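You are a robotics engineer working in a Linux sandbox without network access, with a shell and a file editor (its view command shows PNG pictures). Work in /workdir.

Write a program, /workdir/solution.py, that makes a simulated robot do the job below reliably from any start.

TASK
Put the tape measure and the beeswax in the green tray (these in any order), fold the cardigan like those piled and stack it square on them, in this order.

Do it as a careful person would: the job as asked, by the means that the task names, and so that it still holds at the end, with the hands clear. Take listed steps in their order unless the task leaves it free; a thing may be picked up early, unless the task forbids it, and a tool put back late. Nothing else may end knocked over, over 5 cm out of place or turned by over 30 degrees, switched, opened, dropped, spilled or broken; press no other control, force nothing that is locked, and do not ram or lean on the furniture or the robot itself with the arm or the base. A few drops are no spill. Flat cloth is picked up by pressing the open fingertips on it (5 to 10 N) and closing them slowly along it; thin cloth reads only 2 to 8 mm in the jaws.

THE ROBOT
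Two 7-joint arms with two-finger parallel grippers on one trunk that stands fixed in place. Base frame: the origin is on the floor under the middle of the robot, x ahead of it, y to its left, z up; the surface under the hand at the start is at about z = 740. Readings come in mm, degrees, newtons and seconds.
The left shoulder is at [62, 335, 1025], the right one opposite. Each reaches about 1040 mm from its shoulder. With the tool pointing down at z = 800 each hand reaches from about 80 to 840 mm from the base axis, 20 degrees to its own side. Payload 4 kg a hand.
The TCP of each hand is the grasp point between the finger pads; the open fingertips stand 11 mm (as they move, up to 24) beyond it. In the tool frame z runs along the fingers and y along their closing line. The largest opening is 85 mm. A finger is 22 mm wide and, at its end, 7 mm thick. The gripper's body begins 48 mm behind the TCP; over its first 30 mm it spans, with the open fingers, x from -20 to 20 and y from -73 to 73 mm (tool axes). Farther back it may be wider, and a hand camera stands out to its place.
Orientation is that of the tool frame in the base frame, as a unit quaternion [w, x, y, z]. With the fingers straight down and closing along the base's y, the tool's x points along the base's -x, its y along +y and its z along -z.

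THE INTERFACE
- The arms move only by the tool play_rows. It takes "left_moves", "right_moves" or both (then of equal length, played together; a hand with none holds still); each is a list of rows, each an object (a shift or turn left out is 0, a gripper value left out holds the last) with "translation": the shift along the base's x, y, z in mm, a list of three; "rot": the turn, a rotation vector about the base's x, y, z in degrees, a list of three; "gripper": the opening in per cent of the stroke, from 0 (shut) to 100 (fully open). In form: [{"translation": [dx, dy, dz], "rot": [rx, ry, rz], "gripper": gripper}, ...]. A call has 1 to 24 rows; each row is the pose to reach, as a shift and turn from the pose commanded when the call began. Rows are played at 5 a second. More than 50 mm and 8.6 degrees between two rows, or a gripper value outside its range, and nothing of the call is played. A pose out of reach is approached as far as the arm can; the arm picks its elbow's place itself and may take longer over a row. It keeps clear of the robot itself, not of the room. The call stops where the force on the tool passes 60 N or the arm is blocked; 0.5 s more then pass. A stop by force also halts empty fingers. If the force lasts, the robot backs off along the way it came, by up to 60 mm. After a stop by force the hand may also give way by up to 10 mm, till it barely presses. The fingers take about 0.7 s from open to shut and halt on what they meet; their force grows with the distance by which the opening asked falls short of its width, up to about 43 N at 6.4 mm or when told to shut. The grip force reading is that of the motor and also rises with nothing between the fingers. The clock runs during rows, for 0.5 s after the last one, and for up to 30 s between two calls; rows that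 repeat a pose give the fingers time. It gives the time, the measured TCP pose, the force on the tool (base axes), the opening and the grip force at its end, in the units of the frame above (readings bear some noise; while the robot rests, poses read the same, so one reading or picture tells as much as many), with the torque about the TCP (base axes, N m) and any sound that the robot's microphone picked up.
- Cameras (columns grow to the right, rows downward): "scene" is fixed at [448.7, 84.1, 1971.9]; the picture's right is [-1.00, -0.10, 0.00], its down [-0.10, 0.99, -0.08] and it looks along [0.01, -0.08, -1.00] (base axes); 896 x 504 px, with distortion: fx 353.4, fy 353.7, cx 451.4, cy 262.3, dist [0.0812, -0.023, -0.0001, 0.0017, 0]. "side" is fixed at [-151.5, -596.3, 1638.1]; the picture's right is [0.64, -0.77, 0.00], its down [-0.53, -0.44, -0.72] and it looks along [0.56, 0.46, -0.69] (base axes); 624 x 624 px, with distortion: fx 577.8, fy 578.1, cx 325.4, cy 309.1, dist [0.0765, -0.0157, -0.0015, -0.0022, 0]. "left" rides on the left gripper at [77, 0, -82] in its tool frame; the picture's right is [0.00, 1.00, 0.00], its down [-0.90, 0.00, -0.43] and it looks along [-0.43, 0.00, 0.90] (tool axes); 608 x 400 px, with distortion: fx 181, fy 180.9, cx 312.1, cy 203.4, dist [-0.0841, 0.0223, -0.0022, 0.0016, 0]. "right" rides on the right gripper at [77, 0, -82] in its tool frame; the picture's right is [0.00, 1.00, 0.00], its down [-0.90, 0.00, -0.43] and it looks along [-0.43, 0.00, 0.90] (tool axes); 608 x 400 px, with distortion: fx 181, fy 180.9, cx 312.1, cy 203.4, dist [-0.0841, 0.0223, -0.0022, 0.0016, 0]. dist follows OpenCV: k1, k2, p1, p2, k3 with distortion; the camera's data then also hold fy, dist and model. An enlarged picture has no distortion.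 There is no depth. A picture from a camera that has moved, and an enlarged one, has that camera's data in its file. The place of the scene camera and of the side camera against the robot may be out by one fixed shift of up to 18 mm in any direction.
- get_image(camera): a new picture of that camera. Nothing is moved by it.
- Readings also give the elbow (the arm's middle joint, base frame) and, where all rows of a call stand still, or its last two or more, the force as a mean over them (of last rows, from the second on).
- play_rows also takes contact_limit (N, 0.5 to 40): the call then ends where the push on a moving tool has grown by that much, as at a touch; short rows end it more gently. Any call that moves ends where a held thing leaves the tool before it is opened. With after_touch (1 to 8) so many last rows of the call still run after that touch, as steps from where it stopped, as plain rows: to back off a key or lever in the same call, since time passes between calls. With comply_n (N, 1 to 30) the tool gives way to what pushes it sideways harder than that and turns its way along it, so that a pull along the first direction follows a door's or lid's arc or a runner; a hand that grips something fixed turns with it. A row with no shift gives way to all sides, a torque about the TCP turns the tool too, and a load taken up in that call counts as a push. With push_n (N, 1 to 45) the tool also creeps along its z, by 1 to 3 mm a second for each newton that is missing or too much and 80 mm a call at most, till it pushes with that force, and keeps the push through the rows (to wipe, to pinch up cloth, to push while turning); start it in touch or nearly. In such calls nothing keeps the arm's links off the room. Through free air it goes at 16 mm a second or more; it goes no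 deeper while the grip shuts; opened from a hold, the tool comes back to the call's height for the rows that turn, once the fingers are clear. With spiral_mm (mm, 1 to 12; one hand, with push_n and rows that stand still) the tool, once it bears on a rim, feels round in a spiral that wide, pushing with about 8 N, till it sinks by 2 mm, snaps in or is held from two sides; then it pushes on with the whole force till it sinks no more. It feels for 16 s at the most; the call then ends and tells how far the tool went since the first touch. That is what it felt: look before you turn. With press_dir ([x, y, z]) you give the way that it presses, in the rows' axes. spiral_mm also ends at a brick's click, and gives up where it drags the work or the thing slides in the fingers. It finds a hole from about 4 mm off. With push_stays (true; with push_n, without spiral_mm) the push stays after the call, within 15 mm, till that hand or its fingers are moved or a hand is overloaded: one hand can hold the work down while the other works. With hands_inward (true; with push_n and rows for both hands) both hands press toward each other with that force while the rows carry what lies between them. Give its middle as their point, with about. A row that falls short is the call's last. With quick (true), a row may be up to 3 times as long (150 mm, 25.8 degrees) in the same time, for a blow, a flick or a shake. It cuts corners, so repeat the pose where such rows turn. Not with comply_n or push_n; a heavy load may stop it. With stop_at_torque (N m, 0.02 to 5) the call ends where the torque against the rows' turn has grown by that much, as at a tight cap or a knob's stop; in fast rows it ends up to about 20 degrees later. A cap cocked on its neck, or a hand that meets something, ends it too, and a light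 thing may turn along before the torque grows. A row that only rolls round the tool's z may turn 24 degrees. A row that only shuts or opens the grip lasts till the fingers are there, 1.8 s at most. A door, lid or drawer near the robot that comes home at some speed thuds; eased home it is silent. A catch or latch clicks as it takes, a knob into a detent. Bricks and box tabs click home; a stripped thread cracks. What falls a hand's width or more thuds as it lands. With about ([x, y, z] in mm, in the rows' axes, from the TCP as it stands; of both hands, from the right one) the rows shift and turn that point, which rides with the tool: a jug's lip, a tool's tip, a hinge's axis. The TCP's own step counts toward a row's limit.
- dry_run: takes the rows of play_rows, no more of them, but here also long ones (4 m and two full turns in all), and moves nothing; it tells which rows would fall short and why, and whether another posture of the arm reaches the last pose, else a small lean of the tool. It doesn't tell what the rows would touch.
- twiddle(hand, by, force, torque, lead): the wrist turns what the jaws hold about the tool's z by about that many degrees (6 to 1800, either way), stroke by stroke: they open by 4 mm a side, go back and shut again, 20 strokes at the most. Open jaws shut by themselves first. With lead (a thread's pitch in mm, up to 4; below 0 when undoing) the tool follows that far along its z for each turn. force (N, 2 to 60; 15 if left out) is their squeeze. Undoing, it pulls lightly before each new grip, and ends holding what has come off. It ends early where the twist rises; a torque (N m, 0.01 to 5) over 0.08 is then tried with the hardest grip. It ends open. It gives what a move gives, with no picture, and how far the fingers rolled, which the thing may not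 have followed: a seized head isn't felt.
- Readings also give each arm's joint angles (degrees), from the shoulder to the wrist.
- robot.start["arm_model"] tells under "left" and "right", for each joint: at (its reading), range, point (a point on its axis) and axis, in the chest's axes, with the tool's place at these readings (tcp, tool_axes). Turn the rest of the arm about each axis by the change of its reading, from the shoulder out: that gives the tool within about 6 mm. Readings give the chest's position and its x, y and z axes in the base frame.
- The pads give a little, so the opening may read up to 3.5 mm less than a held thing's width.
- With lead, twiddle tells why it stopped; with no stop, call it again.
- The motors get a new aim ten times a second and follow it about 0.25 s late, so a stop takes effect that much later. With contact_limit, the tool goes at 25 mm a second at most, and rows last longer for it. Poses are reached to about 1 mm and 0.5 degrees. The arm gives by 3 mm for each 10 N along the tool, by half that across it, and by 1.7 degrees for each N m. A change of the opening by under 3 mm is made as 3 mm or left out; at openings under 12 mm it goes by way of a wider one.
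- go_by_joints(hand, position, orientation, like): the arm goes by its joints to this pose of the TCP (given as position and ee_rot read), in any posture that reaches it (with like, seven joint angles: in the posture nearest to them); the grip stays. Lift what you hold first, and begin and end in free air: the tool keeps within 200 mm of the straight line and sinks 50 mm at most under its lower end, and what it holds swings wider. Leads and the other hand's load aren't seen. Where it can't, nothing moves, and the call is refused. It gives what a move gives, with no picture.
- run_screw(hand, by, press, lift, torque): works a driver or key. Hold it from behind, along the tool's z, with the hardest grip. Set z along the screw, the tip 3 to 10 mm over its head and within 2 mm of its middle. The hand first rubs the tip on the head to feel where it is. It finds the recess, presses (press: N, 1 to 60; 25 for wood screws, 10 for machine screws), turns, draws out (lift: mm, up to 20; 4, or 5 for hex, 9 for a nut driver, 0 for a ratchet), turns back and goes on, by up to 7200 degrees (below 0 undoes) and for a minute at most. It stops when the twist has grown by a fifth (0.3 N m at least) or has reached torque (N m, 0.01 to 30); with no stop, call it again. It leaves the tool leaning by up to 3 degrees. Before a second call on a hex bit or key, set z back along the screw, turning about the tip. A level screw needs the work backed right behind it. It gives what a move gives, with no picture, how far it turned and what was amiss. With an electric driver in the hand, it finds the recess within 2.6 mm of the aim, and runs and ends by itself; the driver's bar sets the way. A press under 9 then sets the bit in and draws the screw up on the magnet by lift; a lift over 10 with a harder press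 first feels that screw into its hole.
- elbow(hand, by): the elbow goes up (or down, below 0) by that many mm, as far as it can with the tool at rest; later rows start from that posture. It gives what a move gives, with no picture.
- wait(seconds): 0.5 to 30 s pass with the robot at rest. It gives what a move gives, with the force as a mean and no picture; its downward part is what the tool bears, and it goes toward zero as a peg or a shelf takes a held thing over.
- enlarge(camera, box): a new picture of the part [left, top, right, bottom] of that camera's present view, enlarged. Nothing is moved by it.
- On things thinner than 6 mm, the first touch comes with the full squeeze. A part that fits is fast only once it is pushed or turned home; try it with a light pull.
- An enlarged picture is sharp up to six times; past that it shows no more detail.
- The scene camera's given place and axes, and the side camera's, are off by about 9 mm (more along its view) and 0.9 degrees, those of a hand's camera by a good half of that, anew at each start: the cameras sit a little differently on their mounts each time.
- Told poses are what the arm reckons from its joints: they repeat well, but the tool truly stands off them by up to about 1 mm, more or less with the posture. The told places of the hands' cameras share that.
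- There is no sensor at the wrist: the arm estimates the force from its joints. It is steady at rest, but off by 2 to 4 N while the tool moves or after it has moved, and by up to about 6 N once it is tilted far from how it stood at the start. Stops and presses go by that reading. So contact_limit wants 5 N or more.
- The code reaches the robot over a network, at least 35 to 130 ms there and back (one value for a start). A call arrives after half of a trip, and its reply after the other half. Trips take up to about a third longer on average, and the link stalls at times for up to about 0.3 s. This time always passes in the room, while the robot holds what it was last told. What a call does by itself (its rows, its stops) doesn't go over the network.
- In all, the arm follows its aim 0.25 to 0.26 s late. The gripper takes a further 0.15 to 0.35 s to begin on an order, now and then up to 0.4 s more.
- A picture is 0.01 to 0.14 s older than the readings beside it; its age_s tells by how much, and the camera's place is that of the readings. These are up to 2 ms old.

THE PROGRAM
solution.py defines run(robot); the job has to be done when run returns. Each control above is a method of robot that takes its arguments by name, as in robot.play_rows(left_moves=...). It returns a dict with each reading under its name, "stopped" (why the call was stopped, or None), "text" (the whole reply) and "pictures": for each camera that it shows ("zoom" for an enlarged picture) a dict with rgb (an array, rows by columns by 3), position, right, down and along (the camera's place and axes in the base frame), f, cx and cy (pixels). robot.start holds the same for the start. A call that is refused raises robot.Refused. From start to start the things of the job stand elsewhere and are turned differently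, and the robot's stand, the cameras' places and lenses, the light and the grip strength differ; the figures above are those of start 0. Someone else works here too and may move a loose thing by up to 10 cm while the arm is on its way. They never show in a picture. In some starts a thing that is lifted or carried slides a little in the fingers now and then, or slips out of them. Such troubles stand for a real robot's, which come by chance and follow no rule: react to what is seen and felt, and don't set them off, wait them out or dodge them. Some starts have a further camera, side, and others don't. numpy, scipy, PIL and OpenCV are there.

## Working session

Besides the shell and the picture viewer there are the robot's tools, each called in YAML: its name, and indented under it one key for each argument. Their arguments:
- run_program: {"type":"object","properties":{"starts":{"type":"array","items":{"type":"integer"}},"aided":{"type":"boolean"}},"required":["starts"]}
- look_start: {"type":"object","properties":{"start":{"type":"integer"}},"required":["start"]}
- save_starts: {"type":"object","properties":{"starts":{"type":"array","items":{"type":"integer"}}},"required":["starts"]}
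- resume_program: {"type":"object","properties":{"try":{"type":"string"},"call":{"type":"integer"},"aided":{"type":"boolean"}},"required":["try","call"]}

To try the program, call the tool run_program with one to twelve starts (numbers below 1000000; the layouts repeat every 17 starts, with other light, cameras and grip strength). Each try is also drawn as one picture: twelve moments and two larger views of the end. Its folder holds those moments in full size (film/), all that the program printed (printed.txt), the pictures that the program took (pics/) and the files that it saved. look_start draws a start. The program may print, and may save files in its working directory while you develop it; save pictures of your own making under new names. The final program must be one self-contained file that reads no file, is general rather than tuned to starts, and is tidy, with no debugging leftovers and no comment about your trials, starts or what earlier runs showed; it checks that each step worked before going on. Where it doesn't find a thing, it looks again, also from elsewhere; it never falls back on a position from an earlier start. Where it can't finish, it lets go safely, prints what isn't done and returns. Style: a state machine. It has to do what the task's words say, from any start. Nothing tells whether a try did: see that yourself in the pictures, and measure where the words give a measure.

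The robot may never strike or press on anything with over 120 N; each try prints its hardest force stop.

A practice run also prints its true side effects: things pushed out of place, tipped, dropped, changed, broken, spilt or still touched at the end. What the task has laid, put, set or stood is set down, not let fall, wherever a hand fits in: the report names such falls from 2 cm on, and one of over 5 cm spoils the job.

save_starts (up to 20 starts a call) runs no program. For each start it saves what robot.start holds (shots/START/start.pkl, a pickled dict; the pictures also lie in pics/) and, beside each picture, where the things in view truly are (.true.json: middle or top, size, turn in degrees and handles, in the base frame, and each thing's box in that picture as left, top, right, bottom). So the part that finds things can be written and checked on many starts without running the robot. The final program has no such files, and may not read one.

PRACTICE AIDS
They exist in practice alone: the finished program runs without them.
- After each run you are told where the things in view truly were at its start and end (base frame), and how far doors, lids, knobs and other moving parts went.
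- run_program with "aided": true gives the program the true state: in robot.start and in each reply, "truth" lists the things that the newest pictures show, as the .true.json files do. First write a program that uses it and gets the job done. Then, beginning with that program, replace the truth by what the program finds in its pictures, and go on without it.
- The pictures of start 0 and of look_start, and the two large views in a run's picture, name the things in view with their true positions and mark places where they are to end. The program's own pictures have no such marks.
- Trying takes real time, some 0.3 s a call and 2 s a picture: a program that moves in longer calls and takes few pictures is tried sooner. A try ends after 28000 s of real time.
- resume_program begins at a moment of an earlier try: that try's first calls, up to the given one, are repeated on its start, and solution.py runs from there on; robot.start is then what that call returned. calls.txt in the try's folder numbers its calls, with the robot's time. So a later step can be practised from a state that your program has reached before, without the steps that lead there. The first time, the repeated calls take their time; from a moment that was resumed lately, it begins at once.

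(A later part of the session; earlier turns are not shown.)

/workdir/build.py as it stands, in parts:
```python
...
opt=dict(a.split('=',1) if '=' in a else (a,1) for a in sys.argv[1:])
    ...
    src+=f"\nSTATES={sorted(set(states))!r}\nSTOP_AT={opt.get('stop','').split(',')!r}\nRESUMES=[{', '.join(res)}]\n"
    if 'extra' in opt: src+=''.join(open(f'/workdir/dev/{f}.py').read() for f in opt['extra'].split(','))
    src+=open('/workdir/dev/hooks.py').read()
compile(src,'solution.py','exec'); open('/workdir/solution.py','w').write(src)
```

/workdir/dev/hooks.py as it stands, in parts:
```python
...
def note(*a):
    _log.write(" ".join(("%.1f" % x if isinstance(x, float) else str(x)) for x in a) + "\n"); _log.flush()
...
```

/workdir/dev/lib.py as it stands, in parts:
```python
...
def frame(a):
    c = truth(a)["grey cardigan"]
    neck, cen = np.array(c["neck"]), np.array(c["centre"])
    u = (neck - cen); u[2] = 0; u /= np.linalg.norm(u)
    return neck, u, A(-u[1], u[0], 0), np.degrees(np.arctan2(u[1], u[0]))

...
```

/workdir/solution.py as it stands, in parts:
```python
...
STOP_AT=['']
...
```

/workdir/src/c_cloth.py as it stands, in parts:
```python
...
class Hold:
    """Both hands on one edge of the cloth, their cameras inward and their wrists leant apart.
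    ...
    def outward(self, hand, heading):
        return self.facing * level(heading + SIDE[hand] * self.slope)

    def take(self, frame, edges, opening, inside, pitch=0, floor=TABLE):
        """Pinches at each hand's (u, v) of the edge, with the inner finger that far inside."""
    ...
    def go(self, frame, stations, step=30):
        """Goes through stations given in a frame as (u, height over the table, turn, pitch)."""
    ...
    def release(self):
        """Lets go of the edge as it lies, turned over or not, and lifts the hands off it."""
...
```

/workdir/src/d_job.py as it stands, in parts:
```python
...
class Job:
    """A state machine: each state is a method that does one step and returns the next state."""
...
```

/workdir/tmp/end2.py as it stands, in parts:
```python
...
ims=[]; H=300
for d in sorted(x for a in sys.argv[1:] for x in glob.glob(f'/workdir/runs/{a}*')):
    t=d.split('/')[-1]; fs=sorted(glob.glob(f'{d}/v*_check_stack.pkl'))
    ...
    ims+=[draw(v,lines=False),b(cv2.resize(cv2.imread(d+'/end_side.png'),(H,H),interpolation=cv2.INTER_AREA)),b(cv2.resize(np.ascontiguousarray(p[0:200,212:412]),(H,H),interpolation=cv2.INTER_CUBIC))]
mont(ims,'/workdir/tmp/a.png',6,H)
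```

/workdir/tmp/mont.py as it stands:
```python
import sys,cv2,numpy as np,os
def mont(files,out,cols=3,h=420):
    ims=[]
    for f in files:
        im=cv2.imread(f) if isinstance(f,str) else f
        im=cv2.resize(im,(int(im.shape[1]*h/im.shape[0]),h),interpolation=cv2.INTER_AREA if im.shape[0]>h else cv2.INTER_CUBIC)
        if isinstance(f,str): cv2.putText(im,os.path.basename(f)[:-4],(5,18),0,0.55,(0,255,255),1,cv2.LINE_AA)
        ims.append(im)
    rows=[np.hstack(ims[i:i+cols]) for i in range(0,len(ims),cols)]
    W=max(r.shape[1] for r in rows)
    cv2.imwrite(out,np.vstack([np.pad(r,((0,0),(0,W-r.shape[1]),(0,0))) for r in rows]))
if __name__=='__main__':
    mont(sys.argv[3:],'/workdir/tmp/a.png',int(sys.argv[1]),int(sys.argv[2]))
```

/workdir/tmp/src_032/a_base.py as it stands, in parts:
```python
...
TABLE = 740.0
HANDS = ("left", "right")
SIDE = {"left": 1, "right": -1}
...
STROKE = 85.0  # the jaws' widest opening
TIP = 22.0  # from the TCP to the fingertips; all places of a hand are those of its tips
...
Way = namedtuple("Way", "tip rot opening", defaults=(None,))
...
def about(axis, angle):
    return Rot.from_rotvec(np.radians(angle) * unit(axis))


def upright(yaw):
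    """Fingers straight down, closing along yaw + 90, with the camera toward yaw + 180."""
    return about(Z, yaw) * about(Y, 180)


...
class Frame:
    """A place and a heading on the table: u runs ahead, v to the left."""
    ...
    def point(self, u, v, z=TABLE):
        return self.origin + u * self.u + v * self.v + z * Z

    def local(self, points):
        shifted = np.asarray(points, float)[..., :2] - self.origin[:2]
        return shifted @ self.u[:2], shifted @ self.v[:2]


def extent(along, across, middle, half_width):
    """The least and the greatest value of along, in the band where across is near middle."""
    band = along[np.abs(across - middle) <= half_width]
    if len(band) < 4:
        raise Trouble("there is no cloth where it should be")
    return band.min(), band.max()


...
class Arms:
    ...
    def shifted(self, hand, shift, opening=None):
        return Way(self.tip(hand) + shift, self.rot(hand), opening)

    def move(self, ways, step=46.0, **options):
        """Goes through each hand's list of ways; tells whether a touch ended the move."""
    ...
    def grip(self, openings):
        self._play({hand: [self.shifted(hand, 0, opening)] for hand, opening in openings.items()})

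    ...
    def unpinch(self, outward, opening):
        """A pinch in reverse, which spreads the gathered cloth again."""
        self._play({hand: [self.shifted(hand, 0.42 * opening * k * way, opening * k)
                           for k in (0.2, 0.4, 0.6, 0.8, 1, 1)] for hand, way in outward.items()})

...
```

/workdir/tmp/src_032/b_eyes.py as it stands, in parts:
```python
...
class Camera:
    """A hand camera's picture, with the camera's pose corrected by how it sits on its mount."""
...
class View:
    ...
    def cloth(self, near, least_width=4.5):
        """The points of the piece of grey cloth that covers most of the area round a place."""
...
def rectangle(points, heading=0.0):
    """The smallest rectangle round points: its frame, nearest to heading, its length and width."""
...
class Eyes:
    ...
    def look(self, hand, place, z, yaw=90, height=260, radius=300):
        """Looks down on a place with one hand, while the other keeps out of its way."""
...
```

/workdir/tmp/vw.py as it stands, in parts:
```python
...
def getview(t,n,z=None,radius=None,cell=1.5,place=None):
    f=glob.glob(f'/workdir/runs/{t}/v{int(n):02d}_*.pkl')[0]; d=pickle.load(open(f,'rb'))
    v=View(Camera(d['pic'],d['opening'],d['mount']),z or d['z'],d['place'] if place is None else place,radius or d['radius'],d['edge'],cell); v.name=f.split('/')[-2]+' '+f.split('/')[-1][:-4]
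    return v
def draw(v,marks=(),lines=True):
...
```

```bash
cd /workdir; grep -h PRE runs/032_*/log.txt | awk '{print $NF}' | tr '\n' ' '; echo; cat dev/pat.py | head -30
cat > dev/box.py <<'EOF'

def _box(job, frame, z, tag, half=85):
    """true extents of the visible cardigan in frame, from the truth boxes"""
    out = []
    for su, sv in ((-1, -1), (1, 1)):
        hand = "left"
        rot = about(Z, frame.heading) * about(Y, -np.degrees(np.arctan2(0.43, 0.9))) * upright(180)
        if rot.apply([-0.43, 0, 0.9])[2] > -0.99: rot = about(Z, frame.heading) * about(Y, np.degrees(np.arctan2(0.43, 0.9))) * upright(180)
        cam = frame.point(su * half, sv * half, z + 230)
        tip = cam + rot.apply([-77, 0, 82 + TIP])
        ways = {hand: [Way(tip, rot)]}
        if job.arms.tip("right")[1] > tip[1] - 330: ways["right"] = [Way(np.array([450, min(tip[1] - 400, -150), TABLE + 220]), upright(-100))]
        job.arms.move(ways)
        r = job.robot.get_image(camera=hand); pic = r["pictures"][hand]
        t = [t for t in r["truth"] if t["name"] == "grey cardigan"][0]
        if "box" not in t: note("  NOBOX", t); return
        c = Camera(pic, 0, job.eyes.mounts[hand]); l, tp, rt, b = t["box"]
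        def ground(col, row):
            ray = c.axes @ [(col - pic["cx"]) / pic["f"], (row - pic["cy"]) / pic["fy"], 1]
            return frame.local(c.place + ray * (z - c.place[2]) / ray[2])
        us = [ground(pic["cx"], x)[0] for x in (tp, b)]; vs = [ground(x, pic["cy"])[1] for x in (l, rt)]
        out.append((su * max(su * x for x in us), sv * max(sv * x for x in vs)))
        _pickle.dump(dict(pic=pic, box=t["box"]), open("box_%s_%d.pkl" % (tag, su), "wb"))
    (n, r_), (f, l_) = out
    note("BOX", tag, "u %.0f %.0f v %.0f %.0f size %.0f x %.0f" % (n, f, r_, l_, f - n, l_ - r_), "top", t["top_z"] - z + 10)
_lift = Job.lift_packet
def _lift2(self, floor):
    if floor == TABLE: _box(self, self.frame, TABLE + 10, "table")
    return _lift(self, floor)
Job.lift_packet = _lift2
_finish0 = _finish
def _finish(job, robot):
    if job.on_pile: _box(job, job.goal, 801, "pile")
    _finish0(job, robot)
EOF
cat > dev/rel.py <<'EOF'

def _near(job, tag):
    _J["k"] = _J.get("k", 0) + 1
    for hand in HANDS:
        p = job.robot.enlarge(camera=hand, box=[232, 215, 392, 325])["pictures"]["zoom"]["rgb"]
        cv2.imwrite("s%s%02d_%s.png" % (hand[0], _J["k"], tag), p[:, :, ::-1])
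def _lay(self, hold, grip, goal):
    H, DU, PITCH = VARIANT
    hold.go(grip, [(-90, hold.station[2] - TABLE + up, 0, 0) for up in (73, 148)])
    ahead, aside = self.frame.local(grip.origin)
    near, rise = -self.packet[0] / 2, self.pile[2] - TABLE
    hang, path = rise + ahead - near, Frame(goal.point(0, aside), goal.heading)
    hold.go(path, [(near + 5, hang + 30, 0, 0)] * 2, 35); _near(self, "hang")
    hold.go(path, [(near + 13, hang, 0, 0), (near + 66, hang - 55, 0, 0),
                   (ahead - 17, rise + max(32, H + 12), 0, PITCH / 2), (ahead + DU, rise + H, 0, PITCH)], 20)
    self.frame, self.on_pile = goal, True
    _near(self, "laid")
    arms = self.arms
    arms.unpinch({hand: hold.outward(hand, goal.heading) for hand in HANDS}, hold.opening); _near(self, "open")
    arms.move({hand: [arms.shifted(hand, 40 * Z + SIDE[hand] * 8 * goal.v)] for hand in HANDS}); _near(self, "up")
    arms.move({hand: [arms.shifted(hand, 50 * Z - 30 * goal.u + SIDE[hand] * 27 * goal.v)] for hand in HANDS})
    STOP_AT.append("check_stack")
Job.lay_packet = _lay
EOF
python3 - <<'EOF'
s=open('/workdir/build.py').read()
s=s.replace("""    if 'extra' in opt: src+=''.join(open(f'/workdir/dev/{f}.py').read() for f in opt['extra'].split(','))
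    src+=open('/workdir/dev/hooks.py').read()""","""    src+=open('/workdir/dev/hooks.py').read()
    if 'var' in opt: src+=f"\\nVARIANT = {opt['var']}\\n"
    if 'extra' in opt: src+=''.join(open(f'/workdir/dev/{f}.py').read() for f in opt['extra'].split(','))""")
open('/workdir/build.py','w').write(s)
EOF
grep -n "_fold_over = fold_over" dev/*.py; python3 build.py from=032_start8:stack,032_start33:stack,032_start18:stack extra=box,rel var=12,7,0
```

```text
def _truth(robot, tag):
    r = robot.get_image(camera="left")
    for t in r.get("truth", []):
        if "grey" in t["name"]: note(tag, t["corners"], t["top_z"])
def _pat(job, robot):
    arms, g = job.arms, job.goal
    for u in (-62, -10):
        ways = {}
        for h in HANDS:
            tip = g.point(u, SIDE[h] * 62, job.pile[2] + 70)
            rot = level_reach(h, tip, about(g.u, -SIDE[h] * -20) * upright(g.heading + SIDE[h] * 90)) if 0 else level_reach(h, tip, Hold(arms, 1, 0, 22).rot(h, g.heading, 0, 0))
            ways[h] = [Way(tip + 40 * Z + 40 * SIDE[h] * Y, rot, 20), Way(tip, rot), Way(tip - 62 * Z, rot)]
        arms.move(ways, 25)
        arms.move({h: [arms.shifted(h, 70 * Z)] for h in HANDS}, 25)
    job.eyes.look("left", g.origin, job.pile[2] + 18, height=240, radius=240)
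    _truth(robot, "PATTED")
dev/probe.py:2:_fold_over = fold_over
032_start8 resume at call 137 t 214.3
032_start33 resume at call 169 t 291.9
032_start18 resume at call 130 t 195.2
```

resume_program:
  try: "032_start8"
  call: 137
  aided: true

```text
start 8: the program ran to its end; ended at 267 s after 40 calls; force stops 0; side effects: none; picture: runs/035_start8/film.png
truly, at the start (base frame, mm): tape measure middle [439.0, -356.0, 751.0], turned 49.0 degrees; green tray top [715.0, -420.0, 745.0], turned 7.0 degrees; beeswax middle [425.0, -278.0, 750.0], turned 72.0 degrees; grey cardigan middle [574.0, -40.0, 742.0], its own corners (two of the hem, then the upper outer ends) [[440.0, 302.0, 746.0], [507.0, -401.0, 746.0], [730.0, -191.0, 741.0], [699.0, 136.0, 741.0]], the middle of its top edge [756.0, -23.0, 742.0], 100% lying open; green tray middle [715.0, -420.0, 752.0], turned 7.0 degrees
truly, at the end (base frame, mm): tape measure middle [709.0, -384.0, 756.0], turned 55.0 degrees; green tray top [715.0, -420.0, 745.0], turned 7.0 degrees; beeswax middle [720.0, -456.0, 755.0], turned 79.0 degrees; grey cardigan middle [728.0, 290.0, 811.0], its own corners (two of the hem, then the upper outer ends) [[755.0, 300.0, 808.0], [758.0, 278.0, 813.0], [790.0, 273.0, 801.0], [761.0, 292.0, 796.0]], the middle of its top edge [800.0, 280.0, 796.0], 19% lying open; folded cardigan middle [740.0, 284.0, 778.0], turned -89.0 degrees; green tray middle [715.0, -420.0, 752.0], turned 7.0 degrees; folded cardigan middle [746.0, 292.0, 753.0], turned -91.0 degrees; orange shorts middle [673.0, -584.0, 776.0], its own corners (two of the hem, then the upper outer ends) [[617.0, -556.0, 741.0], [661.0, -651.0, 741.0], [714.0, -619.0, 744.0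], [714.0, -569.0, 741.0]], the middle of its top edge [754.0, -574.0, 747.0], 21% lying open
Not done: the cardigan is not stacked square on the pile.
```

resume_program:
  try: "032_start18"
  call: 130
  aided: true

```text
start 18: the program ran to its end; ended at 250 s after 40 calls; force stops 0; side effects: none; picture: runs/036_start18/film.png
truly, at the start (base frame, mm): tape measure middle [382.0, -326.0, 751.0], turned 42.0 degrees; green tray top [655.0, -370.0, 745.0], turned 2.0 degrees; beeswax middle [390.0, -212.0, 750.0], turned 82.0 degrees; grey cardigan middle [524.0, 10.0, 742.0], its own corners (two of the hem, then the upper outer ends) [[392.0, 352.0, 746.0], [455.0, -351.0, 746.0], [680.0, -141.0, 741.0], [650.0, 186.0, 741.0]], the middle of its top edge [706.0, 26.0, 742.0], 100% lying open; folded cardigan middle [690.0, 334.0, 778.0], turned -89.0 degrees
truly, at the end (base frame, mm): tape measure middle [652.0, -333.0, 756.0], turned 44.0 degrees; green tray top [655.0, -370.0, 745.0], turned 2.0 degrees; beeswax middle [657.0, -406.0, 755.0], turned 84.0 degrees; grey cardigan middle [681.0, 335.0, 808.0], its own corners (two of the hem, then the upper outer ends) [[733.0, 351.0, 811.0], [719.0, 330.0, 813.0], [743.0, 325.0, 801.0], [735.0, 353.0, 799.0]], the middle of its top edge [753.0, 333.0, 801.0], 20% lying open; folded cardigan middle [690.0, 334.0, 778.0], turned -89.0 degrees; green tray middle [655.0, -370.0, 752.0], turned 2.0 degrees; folded cardigan middle [696.0, 342.0, 753.0], turned -91.0 degrees; orange shorts middle [621.0, -527.0, 773.0], its own corners (two of the hem, then the upper outer ends) [[564.0, -497.0, 741.0], [611.0, -601.0, 741.0], [664.0, -569.0, 744.0], [664.0, -519.0, 741.0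]], the middle of its top edge [706.0, -523.0, 750.0], 22% lying open
Not done: the cardigan is not stacked square on the pile.
```

```bash
cd /workdir; grep -hE "BOX|TRUTH.*grey|END|Error" runs/03[56]*/log.txt | cut -c1-330
cat > tmp/sn.py <<'EOF'
import sys,glob,cv2,numpy as np
rows=[]
for a in sys.argv[1:]:
    d=glob.glob(f'/workdir/runs/{a}*')[0]
    for h in 'lr':
        ims=[]
        for f in sorted(glob.glob(f'{d}/s{h}[0-9][0-9]_*.png')):
            im=cv2.imread(f); im=cv2.resize(im,(400,275),interpolation=cv2.INTER_AREA); im=np.clip(255*(im/np.percentile(im,97)*0.9)**0.8,0,255).astype(np.uint8)
            cv2.putText(im,a+' '+f.split('/')[-1][:-4],(3,14),0,0.5,(0,0,255),1); ims.append(im)
        rows.append(np.hstack(ims))
W=max(r.shape[1] for r in rows)
cv2.imwrite('/workdir/tmp/a.png',np.vstack([np.pad(r,((0,0),(0,W-r.shape[1]),(0,0))) for r in rows]))
EOF
python3 tmp/sn.py 035 036
```

```text
  NOBOX {'name': 'grey cardigan', 'centre': [517.0, -62.0, 759.0], 'corners': [[454.0, 19.0, 749.0], [451.0, -144.0, 756.0], [614.0, -146.0, 747.0], [625.0, 22.0, 745.0]], 'top_z': 794.0, 'own_corners': [[552.0, -50.0, 755.0], [549.0, -74.0, 761.0], [573.0, -83.0, 746.0], [562.0, -55.0, 750.0]], 'lies_open': 0.2, 'neck': [592.0,
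  NOBOX {'name': 'grey cardigan', 'centre': [728.0, 290.0, 811.0], 'corners': [[668.0, 374.0, 817.0], [663.0, 212.0, 802.0], [816.0, 208.0, 798.0], [820.0, 368.0, 800.0]], 'top_z': 842.0, 'own_corners': [[755.0, 300.0, 808.0], [758.0, 278.0, 813.0], [790.0, 273.0, 801.0], [761.0, 292.0, 796.0]], 'lies_open': 0.19, 'neck': [800.0
TRUTH {'name': 'grey cardigan', 'centre': [728.0, 290.0, 811.0], 'corners': [[668.0, 374.0, 817.0], [663.0, 212.0, 802.0], [816.0, 208.0, 798.0], [820.0, 368.0, 800.0]], 'top_z': 842.0, 'own_corners': [[755.0, 300.0, 808.0], [758.0, 278.0, 813.0], [790.0, 273.0, 801.0], [761.0, 292.0, 796.0]], 'lies_open': 0.19, 'neck': [800.0, 
END call 174 t 266.6 real 1089
  NOBOX {'name': 'grey cardigan', 'centre': [522.0, -31.0, 757.0], 'corners': [[450.0, -106.0, 752.0], [619.0, -123.0, 753.0], [626.0, 40.0, 749.0], [453.0, 56.0, 755.0]], 'top_z': 787.0, 'own_corners': [[571.0, -16.0, 757.0], [561.0, -47.0, 763.0], [586.0, -55.0, 750.0], [573.0, -5.0, 745.0]], 'lies_open': 0.22, 'neck': [591.0,
  NOBOX {'name': 'grey cardigan', 'centre': [681.0, 335.0, 808.0], 'corners': [[603.0, 413.0, 807.0], [621.0, 251.0, 799.0], [773.0, 250.0, 802.0], [764.0, 413.0, 800.0]], 'top_z': 833.0, 'own_corners': [[733.0, 351.0, 811.0], [719.0, 330.0, 813.0], [743.0, 325.0, 801.0], [735.0, 353.0, 799.0]], 'lies_open': 0.2, 'neck': [753.0,
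TRUTH {'name': 'grey cardigan', 'centre': [681.0, 335.0, 808.0], 'corners': [[603.0, 413.0, 807.0], [621.0, 251.0, 799.0], [773.0, 250.0, 802.0], [764.0, 413.0, 800.0]], 'top_z': 833.0, 'own_corners': [[733.0, 351.0, 811.0], [719.0, 330.0, 813.0], [743.0, 325.0, 801.0], [735.0, 353.0, 799.0]], 'lies_open': 0.2, 'neck': [753.0, 3
END call 167 t 250.0 real 1092
```

View /workdir/tmp/a.png

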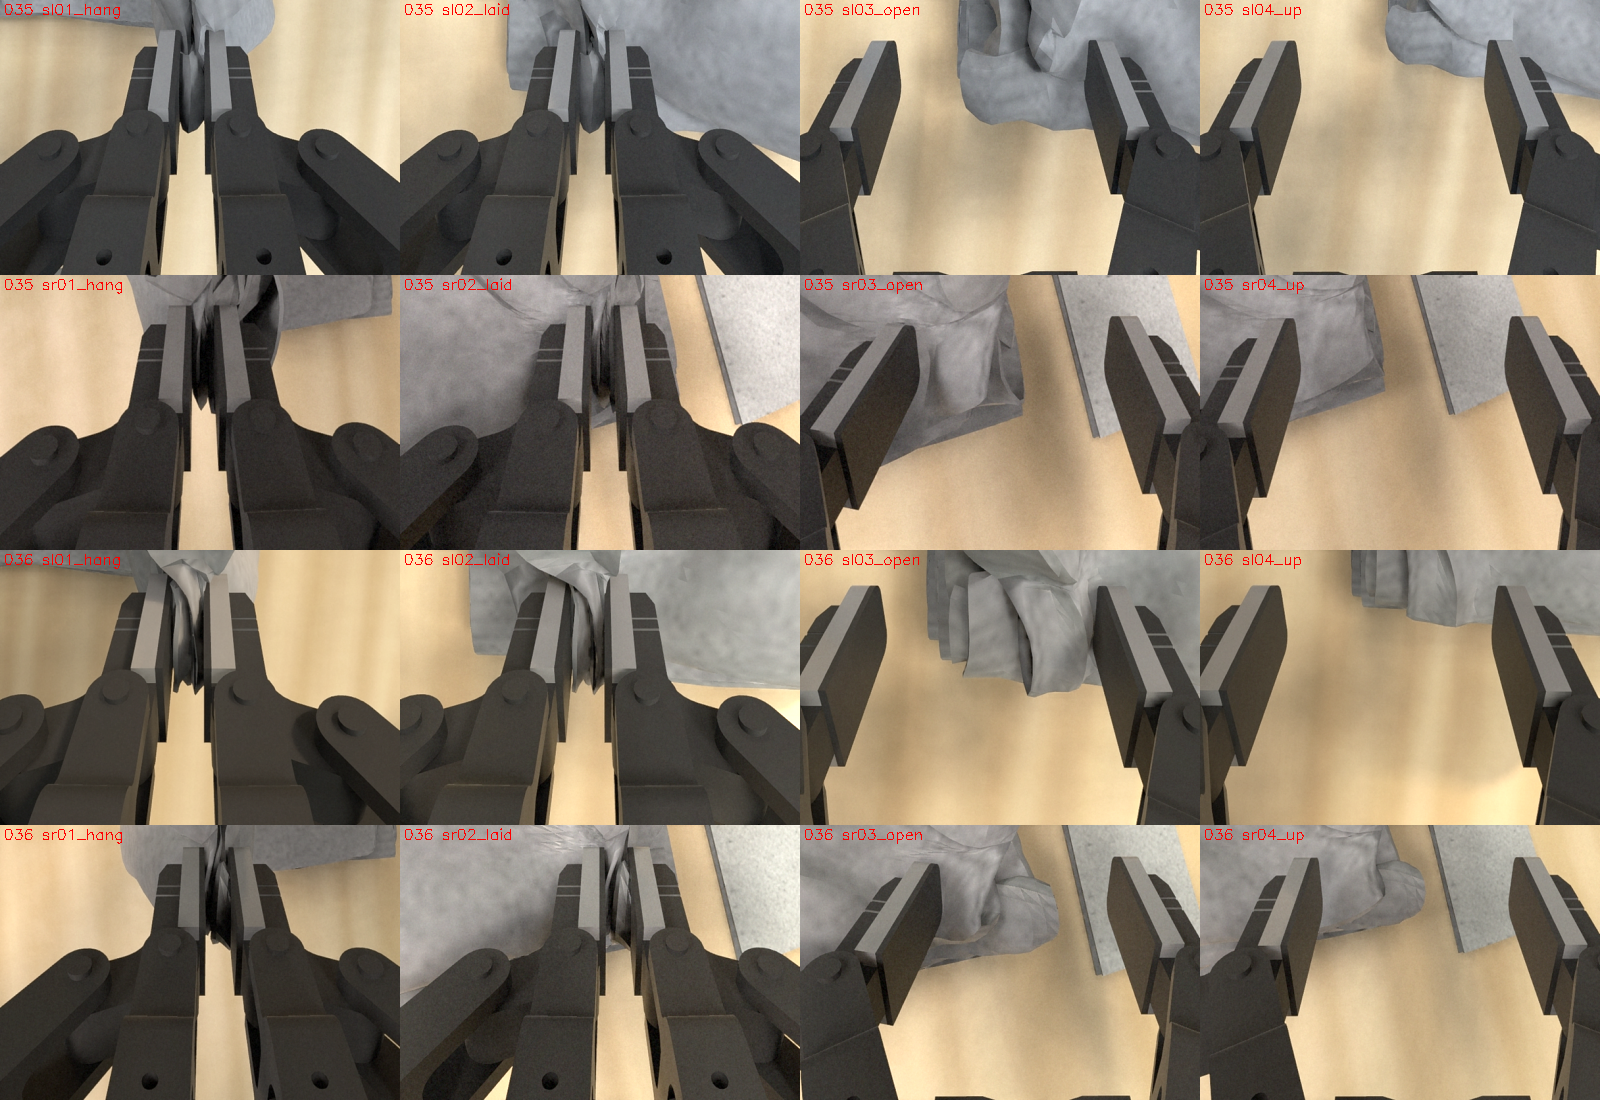

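```bash
cd /workdir; cat > dev/tab.py <<'EOF'

def _measure(job, origin, tag):
    _J["state"] = tag
    view = job.eyes.look("left", origin, TABLE + 10, height=200, radius=200)
    pts = view.cloth(origin, 12); f, length, width = rectangle(pts); u, v = f.local(pts)
    t = [t for t in job.robot.get_image(camera="left")["truth"] if t["name"] == "grey cardigan"][0]
    note("SIZE", tag, "%.0f x %.0f" % (length, width), "fill %.2f" % (len(pts) * 2.25 / length / width), "centre", f.origin[:2] - origin[:2], "near", [int(extent(u, v, a, 5)[0]) for a in (-64, -32, 0, 32, 64)], "far", [int(extent(u, v, a, 5)[1]) for a in (-64, -32, 0, 32, 64)], "neck", np.array(f.local(t["neck"])), "top", t["top_z"] - 740, "mean", t["centre"][2] - 740)
    return f, length, u, v
def _stack(self):
    V = dict(H=12, DU=7, PITCH=0, V=64, OPEN=61, IN=53, TP=-10, STROKE=0); V.update(VARIANT); note("VARIANT", V)
    hem = self.frame.point(88, 0)
    self.frame, length, u, v = _measure(self, self.frame.origin, "before")
    middle = np.clip(self.frame.local(hem)[1], -12, 12)
    edges = {hand: (extent(u, v, middle + SIDE[hand] * V["V"], 8)[1], middle + SIDE[hand] * V["V"]) for hand in HANDS}
    hold = Hold(self.arms, 1, 4, V.get("LEAN", 22))
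    grip = hold.take(self.frame, edges, V["OPEN"], V["IN"], V["TP"], TABLE)
    hold.half_span += 3
    hold.go(grip, [(-10, 40, 0, 0), (-42, 72, 0, 0)])
    hold.go(grip, [(-90, 72 + up, 0, 0) for up in (73, 148)])
    goal = Frame(self.frame.point(110, 0), 0)
    ahead, aside = self.frame.local(grip.origin)
    near, rise = -length / 2, 0
    hang, path = rise + ahead - near, Frame(goal.point(0, aside), goal.heading)
    hold.go(path, [(near + 5, hang + 30, 0, 0)] * 2, 35)
    if "PATH" in V: hold.go(path, eval(V["PATH"], dict(near=near, hang=hang, ahead=ahead, rise=rise)), 20)
    else: hold.go(path, [(near + 13, hang, 0, 0), (near + 66, hang - 55, 0, 0), (ahead - 17, rise + max(32, V["H"] + 12), 0, V["PITCH"] / 2), (ahead + V["DU"], rise + V["H"], 0, V["PITCH"])], 20)
    hold.release()
    f, length, u, v = _measure(self, goal.origin, "after")
    if V["STROKE"]:
        arms = self.arms; ways = {}
        u0, du, z = V["STROKE"]
        for h in HANDS:
            tip = f.point(u0, SIDE[h] * 62, TABLE + z); rot = hold.rot(h, f.heading, 0, 0)
            ways[h] = [Way(tip + 70 * Z + 30 * SIDE[h] * Y, rot, 0), Way(tip + 20 * Z, rot), Way(tip, rot), Way(tip + du * f.u, rot), Way(tip + du * f.u + 60 * Z, rot)]
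        arms.move(ways, 30)
        _measure(self, goal.origin, "stroked")
    self.folded = False
Job.stack = _stack
EOF
python3 build.py from=032_start8:stack,032_start18:stack extra=tab "var=dict(STROKE=(35,-16,14))"
```

```text
032_start8 resume at call 137 t 214.3
032_start18 resume at call 130 t 195.2
```

resume_program:
  try: "032_start8"
  call: 137
  aided: true

```text
start 8: the program ran to its end; ended at 246 s after 18 calls; force stops 0; side effects: none; picture: runs/037_start8/film.png
truly, at the start (base frame, mm): tape measure middle [439.0, -356.0, 751.0], turned 49.0 degrees; green tray top [715.0, -420.0, 745.0], turned 7.0 degrees; beeswax middle [425.0, -278.0, 750.0], turned 72.0 degrees; grey cardigan middle [574.0, -40.0, 742.0], its own corners (two of the hem, then the upper outer ends) [[440.0, 302.0, 746.0], [507.0, -401.0, 746.0], [730.0, -191.0, 741.0], [699.0, 136.0, 741.0]], the middle of its top edge [756.0, -23.0, 742.0], 100% lying open; green tray middle [715.0, -420.0, 752.0], turned 7.0 degrees
truly, at the end (base frame, mm): tape measure middle [709.0, -384.0, 756.0], turned 55.0 degrees; green tray top [715.0, -420.0, 745.0], turned 7.0 degrees; beeswax middle [720.0, -456.0, 755.0], turned 79.0 degrees; grey cardigan middle [620.0, -58.0, 759.0], its own corners (two of the hem, then the upper outer ends) [[646.0, -49.0, 754.0], [654.0, -70.0, 762.0], [679.0, -79.0, 752.0], [655.0, -54.0, 746.0]], the middle of its top edge [694.0, -64.0, 757.0], 20% lying open; orange shorts middle [673.0, -584.0, 776.0], its own corners (two of the hem, then the upper outer ends) [[617.0, -556.0, 741.0], [661.0, -651.0, 741.0], [714.0, -619.0, 744.0], [714.0, -569.0, 741.0]], the middle of its top edge [754.0, -574.0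, 747.0], 21% lying open; folded cardigan middle [740.0, 284.0, 778.0], turned -89.0 degrees; green tray middle [715.0, -420.0, 752.0], turned 7.0 degrees; folded cardigan middle [746.0, 292.0, 753.0], turned -91.0 degrees; small neck band middle [900.0, 248.0, 742.0], its own corners [[865.0, 168.0, 741.0], [931.0, 168.0, 741.0], [934.0, 169.0, 742.0], [868.0, 168.0, 743.0]], 56% lying open
Not done: the cardigan is not folded.
Not done: the cardigan is not stacked square on the pile.
```

resume_program:
  try: "032_start18"
  call: 130
  aided: true

```text
start 18: the program ran to its end; ended at 229 s after 18 calls; force stops 0; side effects: none; picture: runs/038_start18/film.png
truly, at the start (base frame, mm): tape measure middle [382.0, -326.0, 751.0], turned 42.0 degrees; green tray top [655.0, -370.0, 745.0], turned 2.0 degrees; beeswax middle [390.0, -212.0, 750.0], turned 82.0 degrees; grey cardigan middle [524.0, 10.0, 742.0], its own corners (two of the hem, then the upper outer ends) [[392.0, 352.0, 746.0], [455.0, -351.0, 746.0], [680.0, -141.0, 741.0], [650.0, 186.0, 741.0]], the middle of its top edge [706.0, 26.0, 742.0], 100% lying open; folded cardigan middle [690.0, 334.0, 778.0], turned -89.0 degrees
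truly, at the end (base frame, mm): tape measure middle [652.0, -333.0, 756.0], turned 44.0 degrees; green tray top [655.0, -370.0, 745.0], turned 2.0 degrees; beeswax middle [657.0, -406.0, 755.0], turned 84.0 degrees; grey cardigan middle [620.0, -42.0, 756.0], its own corners (two of the hem, then the upper outer ends) [[673.0, -26.0, 758.0], [653.0, -52.0, 761.0], [679.0, -56.0, 746.0], [675.0, -23.0, 746.0]], the middle of its top edge [693.0, -46.0, 745.0], 20% lying open; orange shorts middle [621.0, -527.0, 773.0], its own corners (two of the hem, then the upper outer ends) [[564.0, -497.0, 741.0], [611.0, -601.0, 741.0], [664.0, -569.0, 744.0], [664.0, -519.0, 741.0]], the middle of its top edge [706.0, -523.0, 750.0], 22% lying open; green tray middle [655.0, -370.0, 752.0], turned 2.0 degrees; folded cardigan middle [690.0, 334.0, 778.0], turned -89.0 degrees; folded cardigan middle [696.0, 342.0, 753.0], turned -91.0 degrees; small neck band middle [850.0, 298.0, 742.0], its own corners [[815.0, 218.0, 741.0], [881.0, 218.0, 741.0], [884.0, 219.0, 742.0], [818.0, 218.0, 743.0]], 56% lying open
Not done: the cardigan is not folded.
Not done: the cardigan is not stacked square on the pile.
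```

```bash
cd /workdir; grep -hE "SIZE|Error|PRINT.*:.*stack" runs/03[78]*/log.txt | cut -c1-330
cat > tmp/tb.py <<'EOF'
exec(open('/workdir/tmp/vw.py').read().split("if __name__")[0])
ims=[]; H=260
for d in sorted(x for a in sys.argv[1:] for x in glob.glob(f'/workdir/runs/{a}*')):
    t=d.split('/')[-1]
    for f in sorted(glob.glob(f'{d}/v*.pkl')):
        if f.split('/')[-1][4:-4] in ('before','after','stroked'):
            v=getview(t+'/',f.split('/')[-1][1:3],None,120,240/H); v.name=t[:3]+' '+f.split('/')[-1][4:-4]; ims.append(draw(v,lines=False))
mont(ims,'/workdir/tmp/a.png',6,H)
EOF
python3 tmp/tb.py 037 038
```

```text
SIZE before 182 x 172 fill 0.94 centre [1.8 1.8] near [-87, -89, -90, -89, -89] far [84, 83, 86, 87, 89] neck [58.4 -1.3] top 54.0 mean 19.0
SIZE after 172 x 169 fill 0.92 centre [1.9 1.5] near [-80, -82, -83, -85, -84] far [72, 80, 75, 77, 83] neck [56.7 -3.3] top 48.0 mean 19.0
SIZE stroked 173 x 169 fill 0.94 centre [-8.4  2.1] near [-80, -83, -83, -86, -85] far [77, 83, 84, 84, 85] neck [59.1 -3.1] top 48.0 mean 19.0
PRINT Not done: the cardigan is not stacked square on the pile.
SIZE before 184 x 173 fill 0.95 centre [ 4. -1.] near [-83, -86, -90, -91, -92] far [92, 91, 89, 88, 86] neck [59.2 -2.8] top 47.0 mean 17.0
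SIZE after 169 x 174 fill 0.94 centre [-2.7 -0.4] near [-81, -81, -83, -84, -83] far [81, 81, 83, 83, 84] neck [65.8 -3.7] top 40.0 mean 16.0
SIZE stroked 172 x 175 fill 0.95 centre [-15.   -1.5] near [-83, -83, -84, -85, -84] far [83, 82, 85, 84, 84] neck [66.1 -4.2] top 40.0 mean 16.0
PRINT Not done: the cardigan is not stacked square on the pile.
```

View /workdir/tmp/a.png

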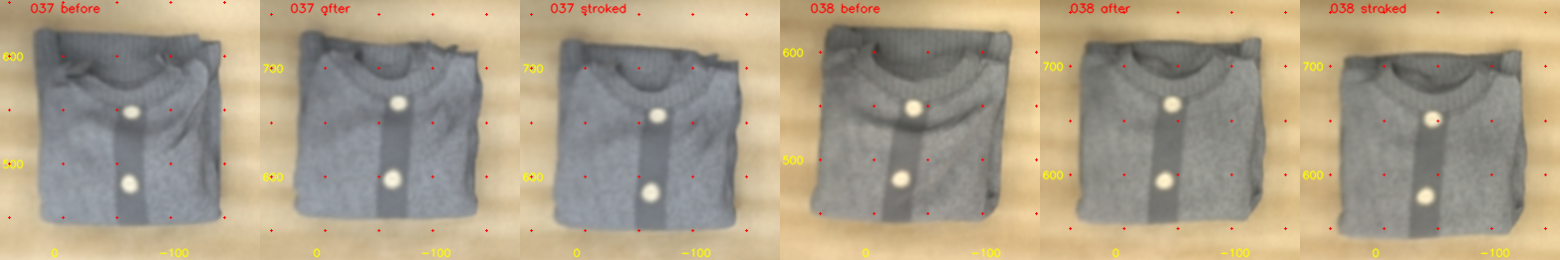

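```bash
cd /workdir; ls runs | tr '\n' ' ' | cut -c1-2500; echo; ls -lt --time-style=+%H:%M dev | awk '{print $6,$7}' | tr '\n' ';'; echo; cat dev/var.py dev/cuff.py dev/span.py | cut -c1-220
```

```text
002_start4 003_start1 003_start15 003_start4 004_start4 005_start1 005_start13 005_start15 005_start4 005_start7 006_start1 006_start13 006_start15 006_start4 007_start4 008_start4 009_start4 010_start4 011_start4 012_start4 013_start4 015_start14 015_start2 016_start14 016_start2 017_start2 017_start4 018_start10 018_start11 018_start2 018_start6 019_start10 019_start2 020_start10 020_start2 020_start6 020_start9 021_start10 022_start9 023_start0 023_start1 023_start12 023_start16 023_start2 023_start3 023_start5 023_start7 024_start0 025_start0 025_start11 025_start12 025_start13 025_start14 025_start15 025_start16 025_start21 025_start23 025_start27 025_start3 025_start8 026_start3 027_start1 028_start1 029_start0 029_start11 029_start12 029_start13 029_start16 029_start19 029_start21 029_start22 029_start24 029_start27 029_start3 029_start8 030_start11 030_start16 030_start18 030_start19 030_start22 030_start23 030_start24 030_start26 030_start31 030_start32 030_start4 030_start8 031_start10 031_start18 031_start19 031_start20 031_start22 031_start23 031_start24 031_start26 031_start32 031_start33 031_start4 031_start8 032_start10 032_start18 032_start19 032_start20 032_start22 032_start23 032_start24 032_start28 032_start29 032_start33 032_start4 032_start8 033_start0 034_start10 034_start18 034_start19 034_start2 034_start20 034_start22 034_start23 034_start24 034_start26 034_start28 034_start33 034_start8 035_start8 036_start18 037_start8 038_start18 

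 ;11:34 tab.py;10:53 rel.py;10:53 box.py;09:59 hooks.py;09:16 probe.py;06:55 span.py;06:33 pz.py;05:33 cuff.py;04:47 pat.py;04:02 var.py;02:57 snap.py;02:57 flip.py;01:34 e10.py;01:34 lib.py;01:20 e9.py;00:56 e8.py;00:42 e7.py;00:32 e6.py;00:25 e5.py;00:11 e4.py;23:59 e3.py;23:51 e2.py;23:42 e1.py;

def fold_sides(self):
    variant = {"020_start10": "M", "020_start9": "L"}[_J["try"]]
    for hand in HANDS:
        side = SIDE[hand]
        def see():
            u, v = self.outline(hand, 50); self.tries["folding the left side"] = 1
            return u, side * v
        def fold(place, target, yaws, height, opening):
            ends = [self.frame.point(along, side * aside) for along, aside in (place, target)]
            fold_over(self.arms, hand, *ends, side * np.array(yaws), height, opening)
        def cuff_of(u, v, beyond):
            sleeve = (v > beyond) & (u > 235)
            cuff = sleeve & (u > u[sleeve].max() - 25)
            return (u[cuff].max() - 11, max(v[cuff].mean(), v[cuff].max() - 16))
        u, v = see()
        if variant == "M":
            fold(cuff_of(u, v, 150), (268, -38), (90, 50), 90, 34)
            u, v = see()
            edge = extent(v, u, 112, 8)[1]
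            fold((112, edge - 12), (108, 2 * HALF_WIDTH + 20 - edge), (180, 180), 0.37 * edge, 42)
        else:
            cuff = cuff_of(u, v, 150)
            fold(cuff, (325, 95), (90, 90), 35, 34)
            u, v = see()
            edge = extent(v, u, 150, 8)[1]
            fold((150, edge - 17), (150, 2 * HALF_WIDTH + 25 - edge), (180, 180), 0.37 * edge, 42)
        for _ in range(2):
            u, v = see()
            low = (u > 190) & (u < 345); t = u[low][v[low].argmax()]; t = min(t, 320); edge = extent(v, u, t, 11)[1]
            if edge < HALF_WIDTH + 16: break
            fold((t, edge - 3), (t, min(2 * HALF_WIDTH + 5 - edge, 45)), (180, 180), 45, 34)
    return self.fold_in_half
Job.fold_sides = fold_sides

_grip = Arms.grip
def _snap(job, tag):
    r = job.robot
    P = job.frame.point(110, 80, 770); c = r.get_image(camera="right")["pictures"]["right"]
    d = P - c["position"]; z = d @ c["along"]; u, v = c["cx"] + c["f"] * (d @ c["right"]) / z, c["cy"] + c["f"] * (d @ c["down"]) / z; k = c["f"] * 190 / z
    p = r.enlarge(camera="right", box=[int(max(0, u - k)), int(max(0, v - .7 * k)), int(min(608, u + k)), int(min(400, v + .7 * k))])["pictures"]["zoom"]["rgb"]
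    _J["k"] = _J.get("k", 0) + 1; cv2.imwrite("s%02d_%s.png" % (_J["k"], tag), p[:, :, ::-1])
def fold_over(arms, hand, place, target, yaws, height, opening, further=lambda: 0):
    job = _J["job"]
    arms.move({"right": [Way(job.frame.point(110, -190, TABLE + 90), leaning(Y, 35) * upright(-90))]})
    place, target = at(place, TABLE + 8), at(target, TABLE + 16)
    back, closing = unit(at(place - target, 0)), level(yaws[0] + 90)
    first = level_reach(hand, place, upright(yaws[0]))
    last = leaning(back, 15) * level_reach(hand, target, upright(yaws[1]))
    arms.move({hand: [Way(place + 66 * Z, first, opening), Way(place, first)]})
    arms.pinch({hand: -np.sign(closing @ back) * closing}, opening)
    start, turn = arms.tip(hand), (last * first.inv()).as_rotvec()
    count = int(6 + np.linalg.norm(target - start) / 45)
    ways = [Way(start + (target - start) * (1 - np.cos(np.pi * k)) / 2 + height * np.sin(np.pi * k) * Z, Rot.from_rotvec(k * turn) * first, 0) for k in np.arange(1, count + 1) / count]
    for part in (ways[:4], ways[4:7], ways[7:9], ways[9:]):
        arms.move({hand: part}); _snap(job, "arc")
    arms.grip({hand: 25}); _snap(job, "open")
    a, b = [arms.shifted(hand, shift - 10 * back) for shift in ([-5, 0, 20], [-50, 0, 70])]
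    arms.move({hand: [a]}); _snap(job, "up")
    arms.move({hand: [b]}); _snap(job, "away")
    STOP_AT.append("fold_sides")

def _survey(self):
    arms = self.arms; arms.stand_by()
    for facing, slope, lean, pitch, x, y in ((1,12,22,-5,590,-20),(1,0,20,-5,590,-20),(1,0,24,-5,590,-20),(1,0,28,-5,590,-20),(-1,25,20,0,440,-20),(-1,8,20,0,440,-20),(-1,8,24,0,440,-20),(-1,8,24,0,440,-160)):
        hold = Hold(arms, facing, slope, lean)
        def ways(s): return {h: [Way(np.array([x, y + SIDE[h] * s, 880.0]), hold.rot(h, 0, 0, pitch), 56)] for h in HANDS}
        arms.move(ways(90)); arms.move(ways(62))
        hit = arms.move(ways(22), step=3, contact_limit=5)
        note(facing, slope, lean, x, y, hit, (arms.tip("left") - arms.tip("right")) / 2, arms.reading["stopped"])
        arms.move(ways(90))
Job.survey = _survey
```

```bash
cd /workdir; cat tmp/vw.py | cut -c1-200; python3 tmp/vw.py 034_start20:check_lay 034_start20:fold_sides 034_start20:fold_in_half h=330 c=5 lines=0 r=260
```

```text
"""vw.py out cols h TRY:n,n,n ... : draws saved views"""
import sys,glob,pickle; sys.path.insert(0,'/workdir/tmp')
from mont import mont
for f in sorted(glob.glob('/workdir/src/*.py')): exec(open(f).read())
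np.set_printoptions(precision=1,suppress=True,linewidth=200)
def getview(t,n,z=None,radius=None,cell=1.5,place=None):
    f=glob.glob(f'/workdir/runs/{t}/v{int(n):02d}_*.pkl')[0]; d=pickle.load(open(f,'rb'))
    v=View(Camera(d['pic'],d['opening'],d['mount']),z or d['z'],d['place'] if place is None else place,radius or d['radius'],d['edge'],cell); v.name=f.split('/')[-2]+' '+f.split('/')[-1][:-4]
    return v
def draw(v,marks=(),lines=True):
    im=np.clip(v.rgb[:,:,::-1]*(200/np.percentile(v.rgb[v.seen],85)),0,255).astype(np.uint8).copy(); im[~v.seen]//=2
    if lines:
      for n,c in (('grey',(255,0,0)),('orange',(0,0,255)),('yellow',(255,0,255)),('green',(255,255,0))):
        for b in v.blobs(n): cv2.drawContours(im,cv2.findContours(b.astype(np.uint8),cv2.RETR_LIST,cv2.CHAIN_APPROX_NONE)[0],-1,c,1)
      for p in list(v.buttons())+list(marks):
        i,j=(np.array(p)[:2]-v.grid[0,0])/v.cell; cv2.circle(im,(int(j+.5),int(i+.5)),6,(0,0,255),1)
    im=np.ascontiguousarray(im[::-1,::-1]); x1,y1=v.grid[-1,-1]; x0,y0=v.grid[0,0]
    for x in range(int(np.ceil(x0/50))*50,int(x1),50):
        r=int((x1-x)/v.cell)
        if x%100==0: cv2.putText(im,str(x),(2,r+4),0,0.35,(0,255,255),1,cv2.LINE_AA)
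        for y in range(int(np.ceil(y0/50))*50,int(y1),50): cv2.circle(im,(int((y1-y)/v.cell),r),1,(0,0,255),-1)
    for y in range(int(np.ceil(y0/100))*100,int(y1),100): cv2.putText(im,str(y),(int((y1-y)/v.cell)-12,im.shape[0]-4),0,0.35,(0,255,255),1,cv2.LINE_AA)
    cv2.putText(im,v.name,(30,12),0,0.4,(0,0,255),1,cv2.LINE_AA)
    return im
if __name__=='__main__':
    o=dict(a.split('=') for a in sys.argv[1:] if '=' in a); ims=[]
    for a in sys.argv[1:]:
        if '=' in a: continue
        t,ns=a.split(':')
        if not ns[0].isdigit() and ns[0]!='-': ns=[f.split('/')[-1][1:3] for f in sorted(glob.glob(f'/workdir/runs/{t}/v*_{ns}*.pkl'))]
        else: ns=ns.split(',')
        for n in ns:
            if int(n)<0: n=sorted(glob.glob(f'/workdir/runs/{t}/v*.pkl'))[int(n)].split('/')[-1][1:3]
            r=float(o['r']) if 'r' in o else None; h=int(o.get('h',400))
            v=getview(t+'/.',n,float(o['z']) if 'z' in o else None,r) if 0 else None
            d=pickle.load(open(glob.glob(f'/workdir/runs/{t}/v{int(n):02d}_*.pkl')[0],'rb')); rr=r or d['radius']
            v=View(Camera(d['pic'],d['opening'],d['mount']),float(o.get('z',d['z'])),d['place'],rr,d['edge'],2*rr/h); v.name=f'{t} {n}'
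            ims.append(draw(v,lines=o.get('lines','1')=='1'))
    mont(ims,'/workdir/tmp/a.png',int(o.get('c',4)),int(o.get('h',400)))
```

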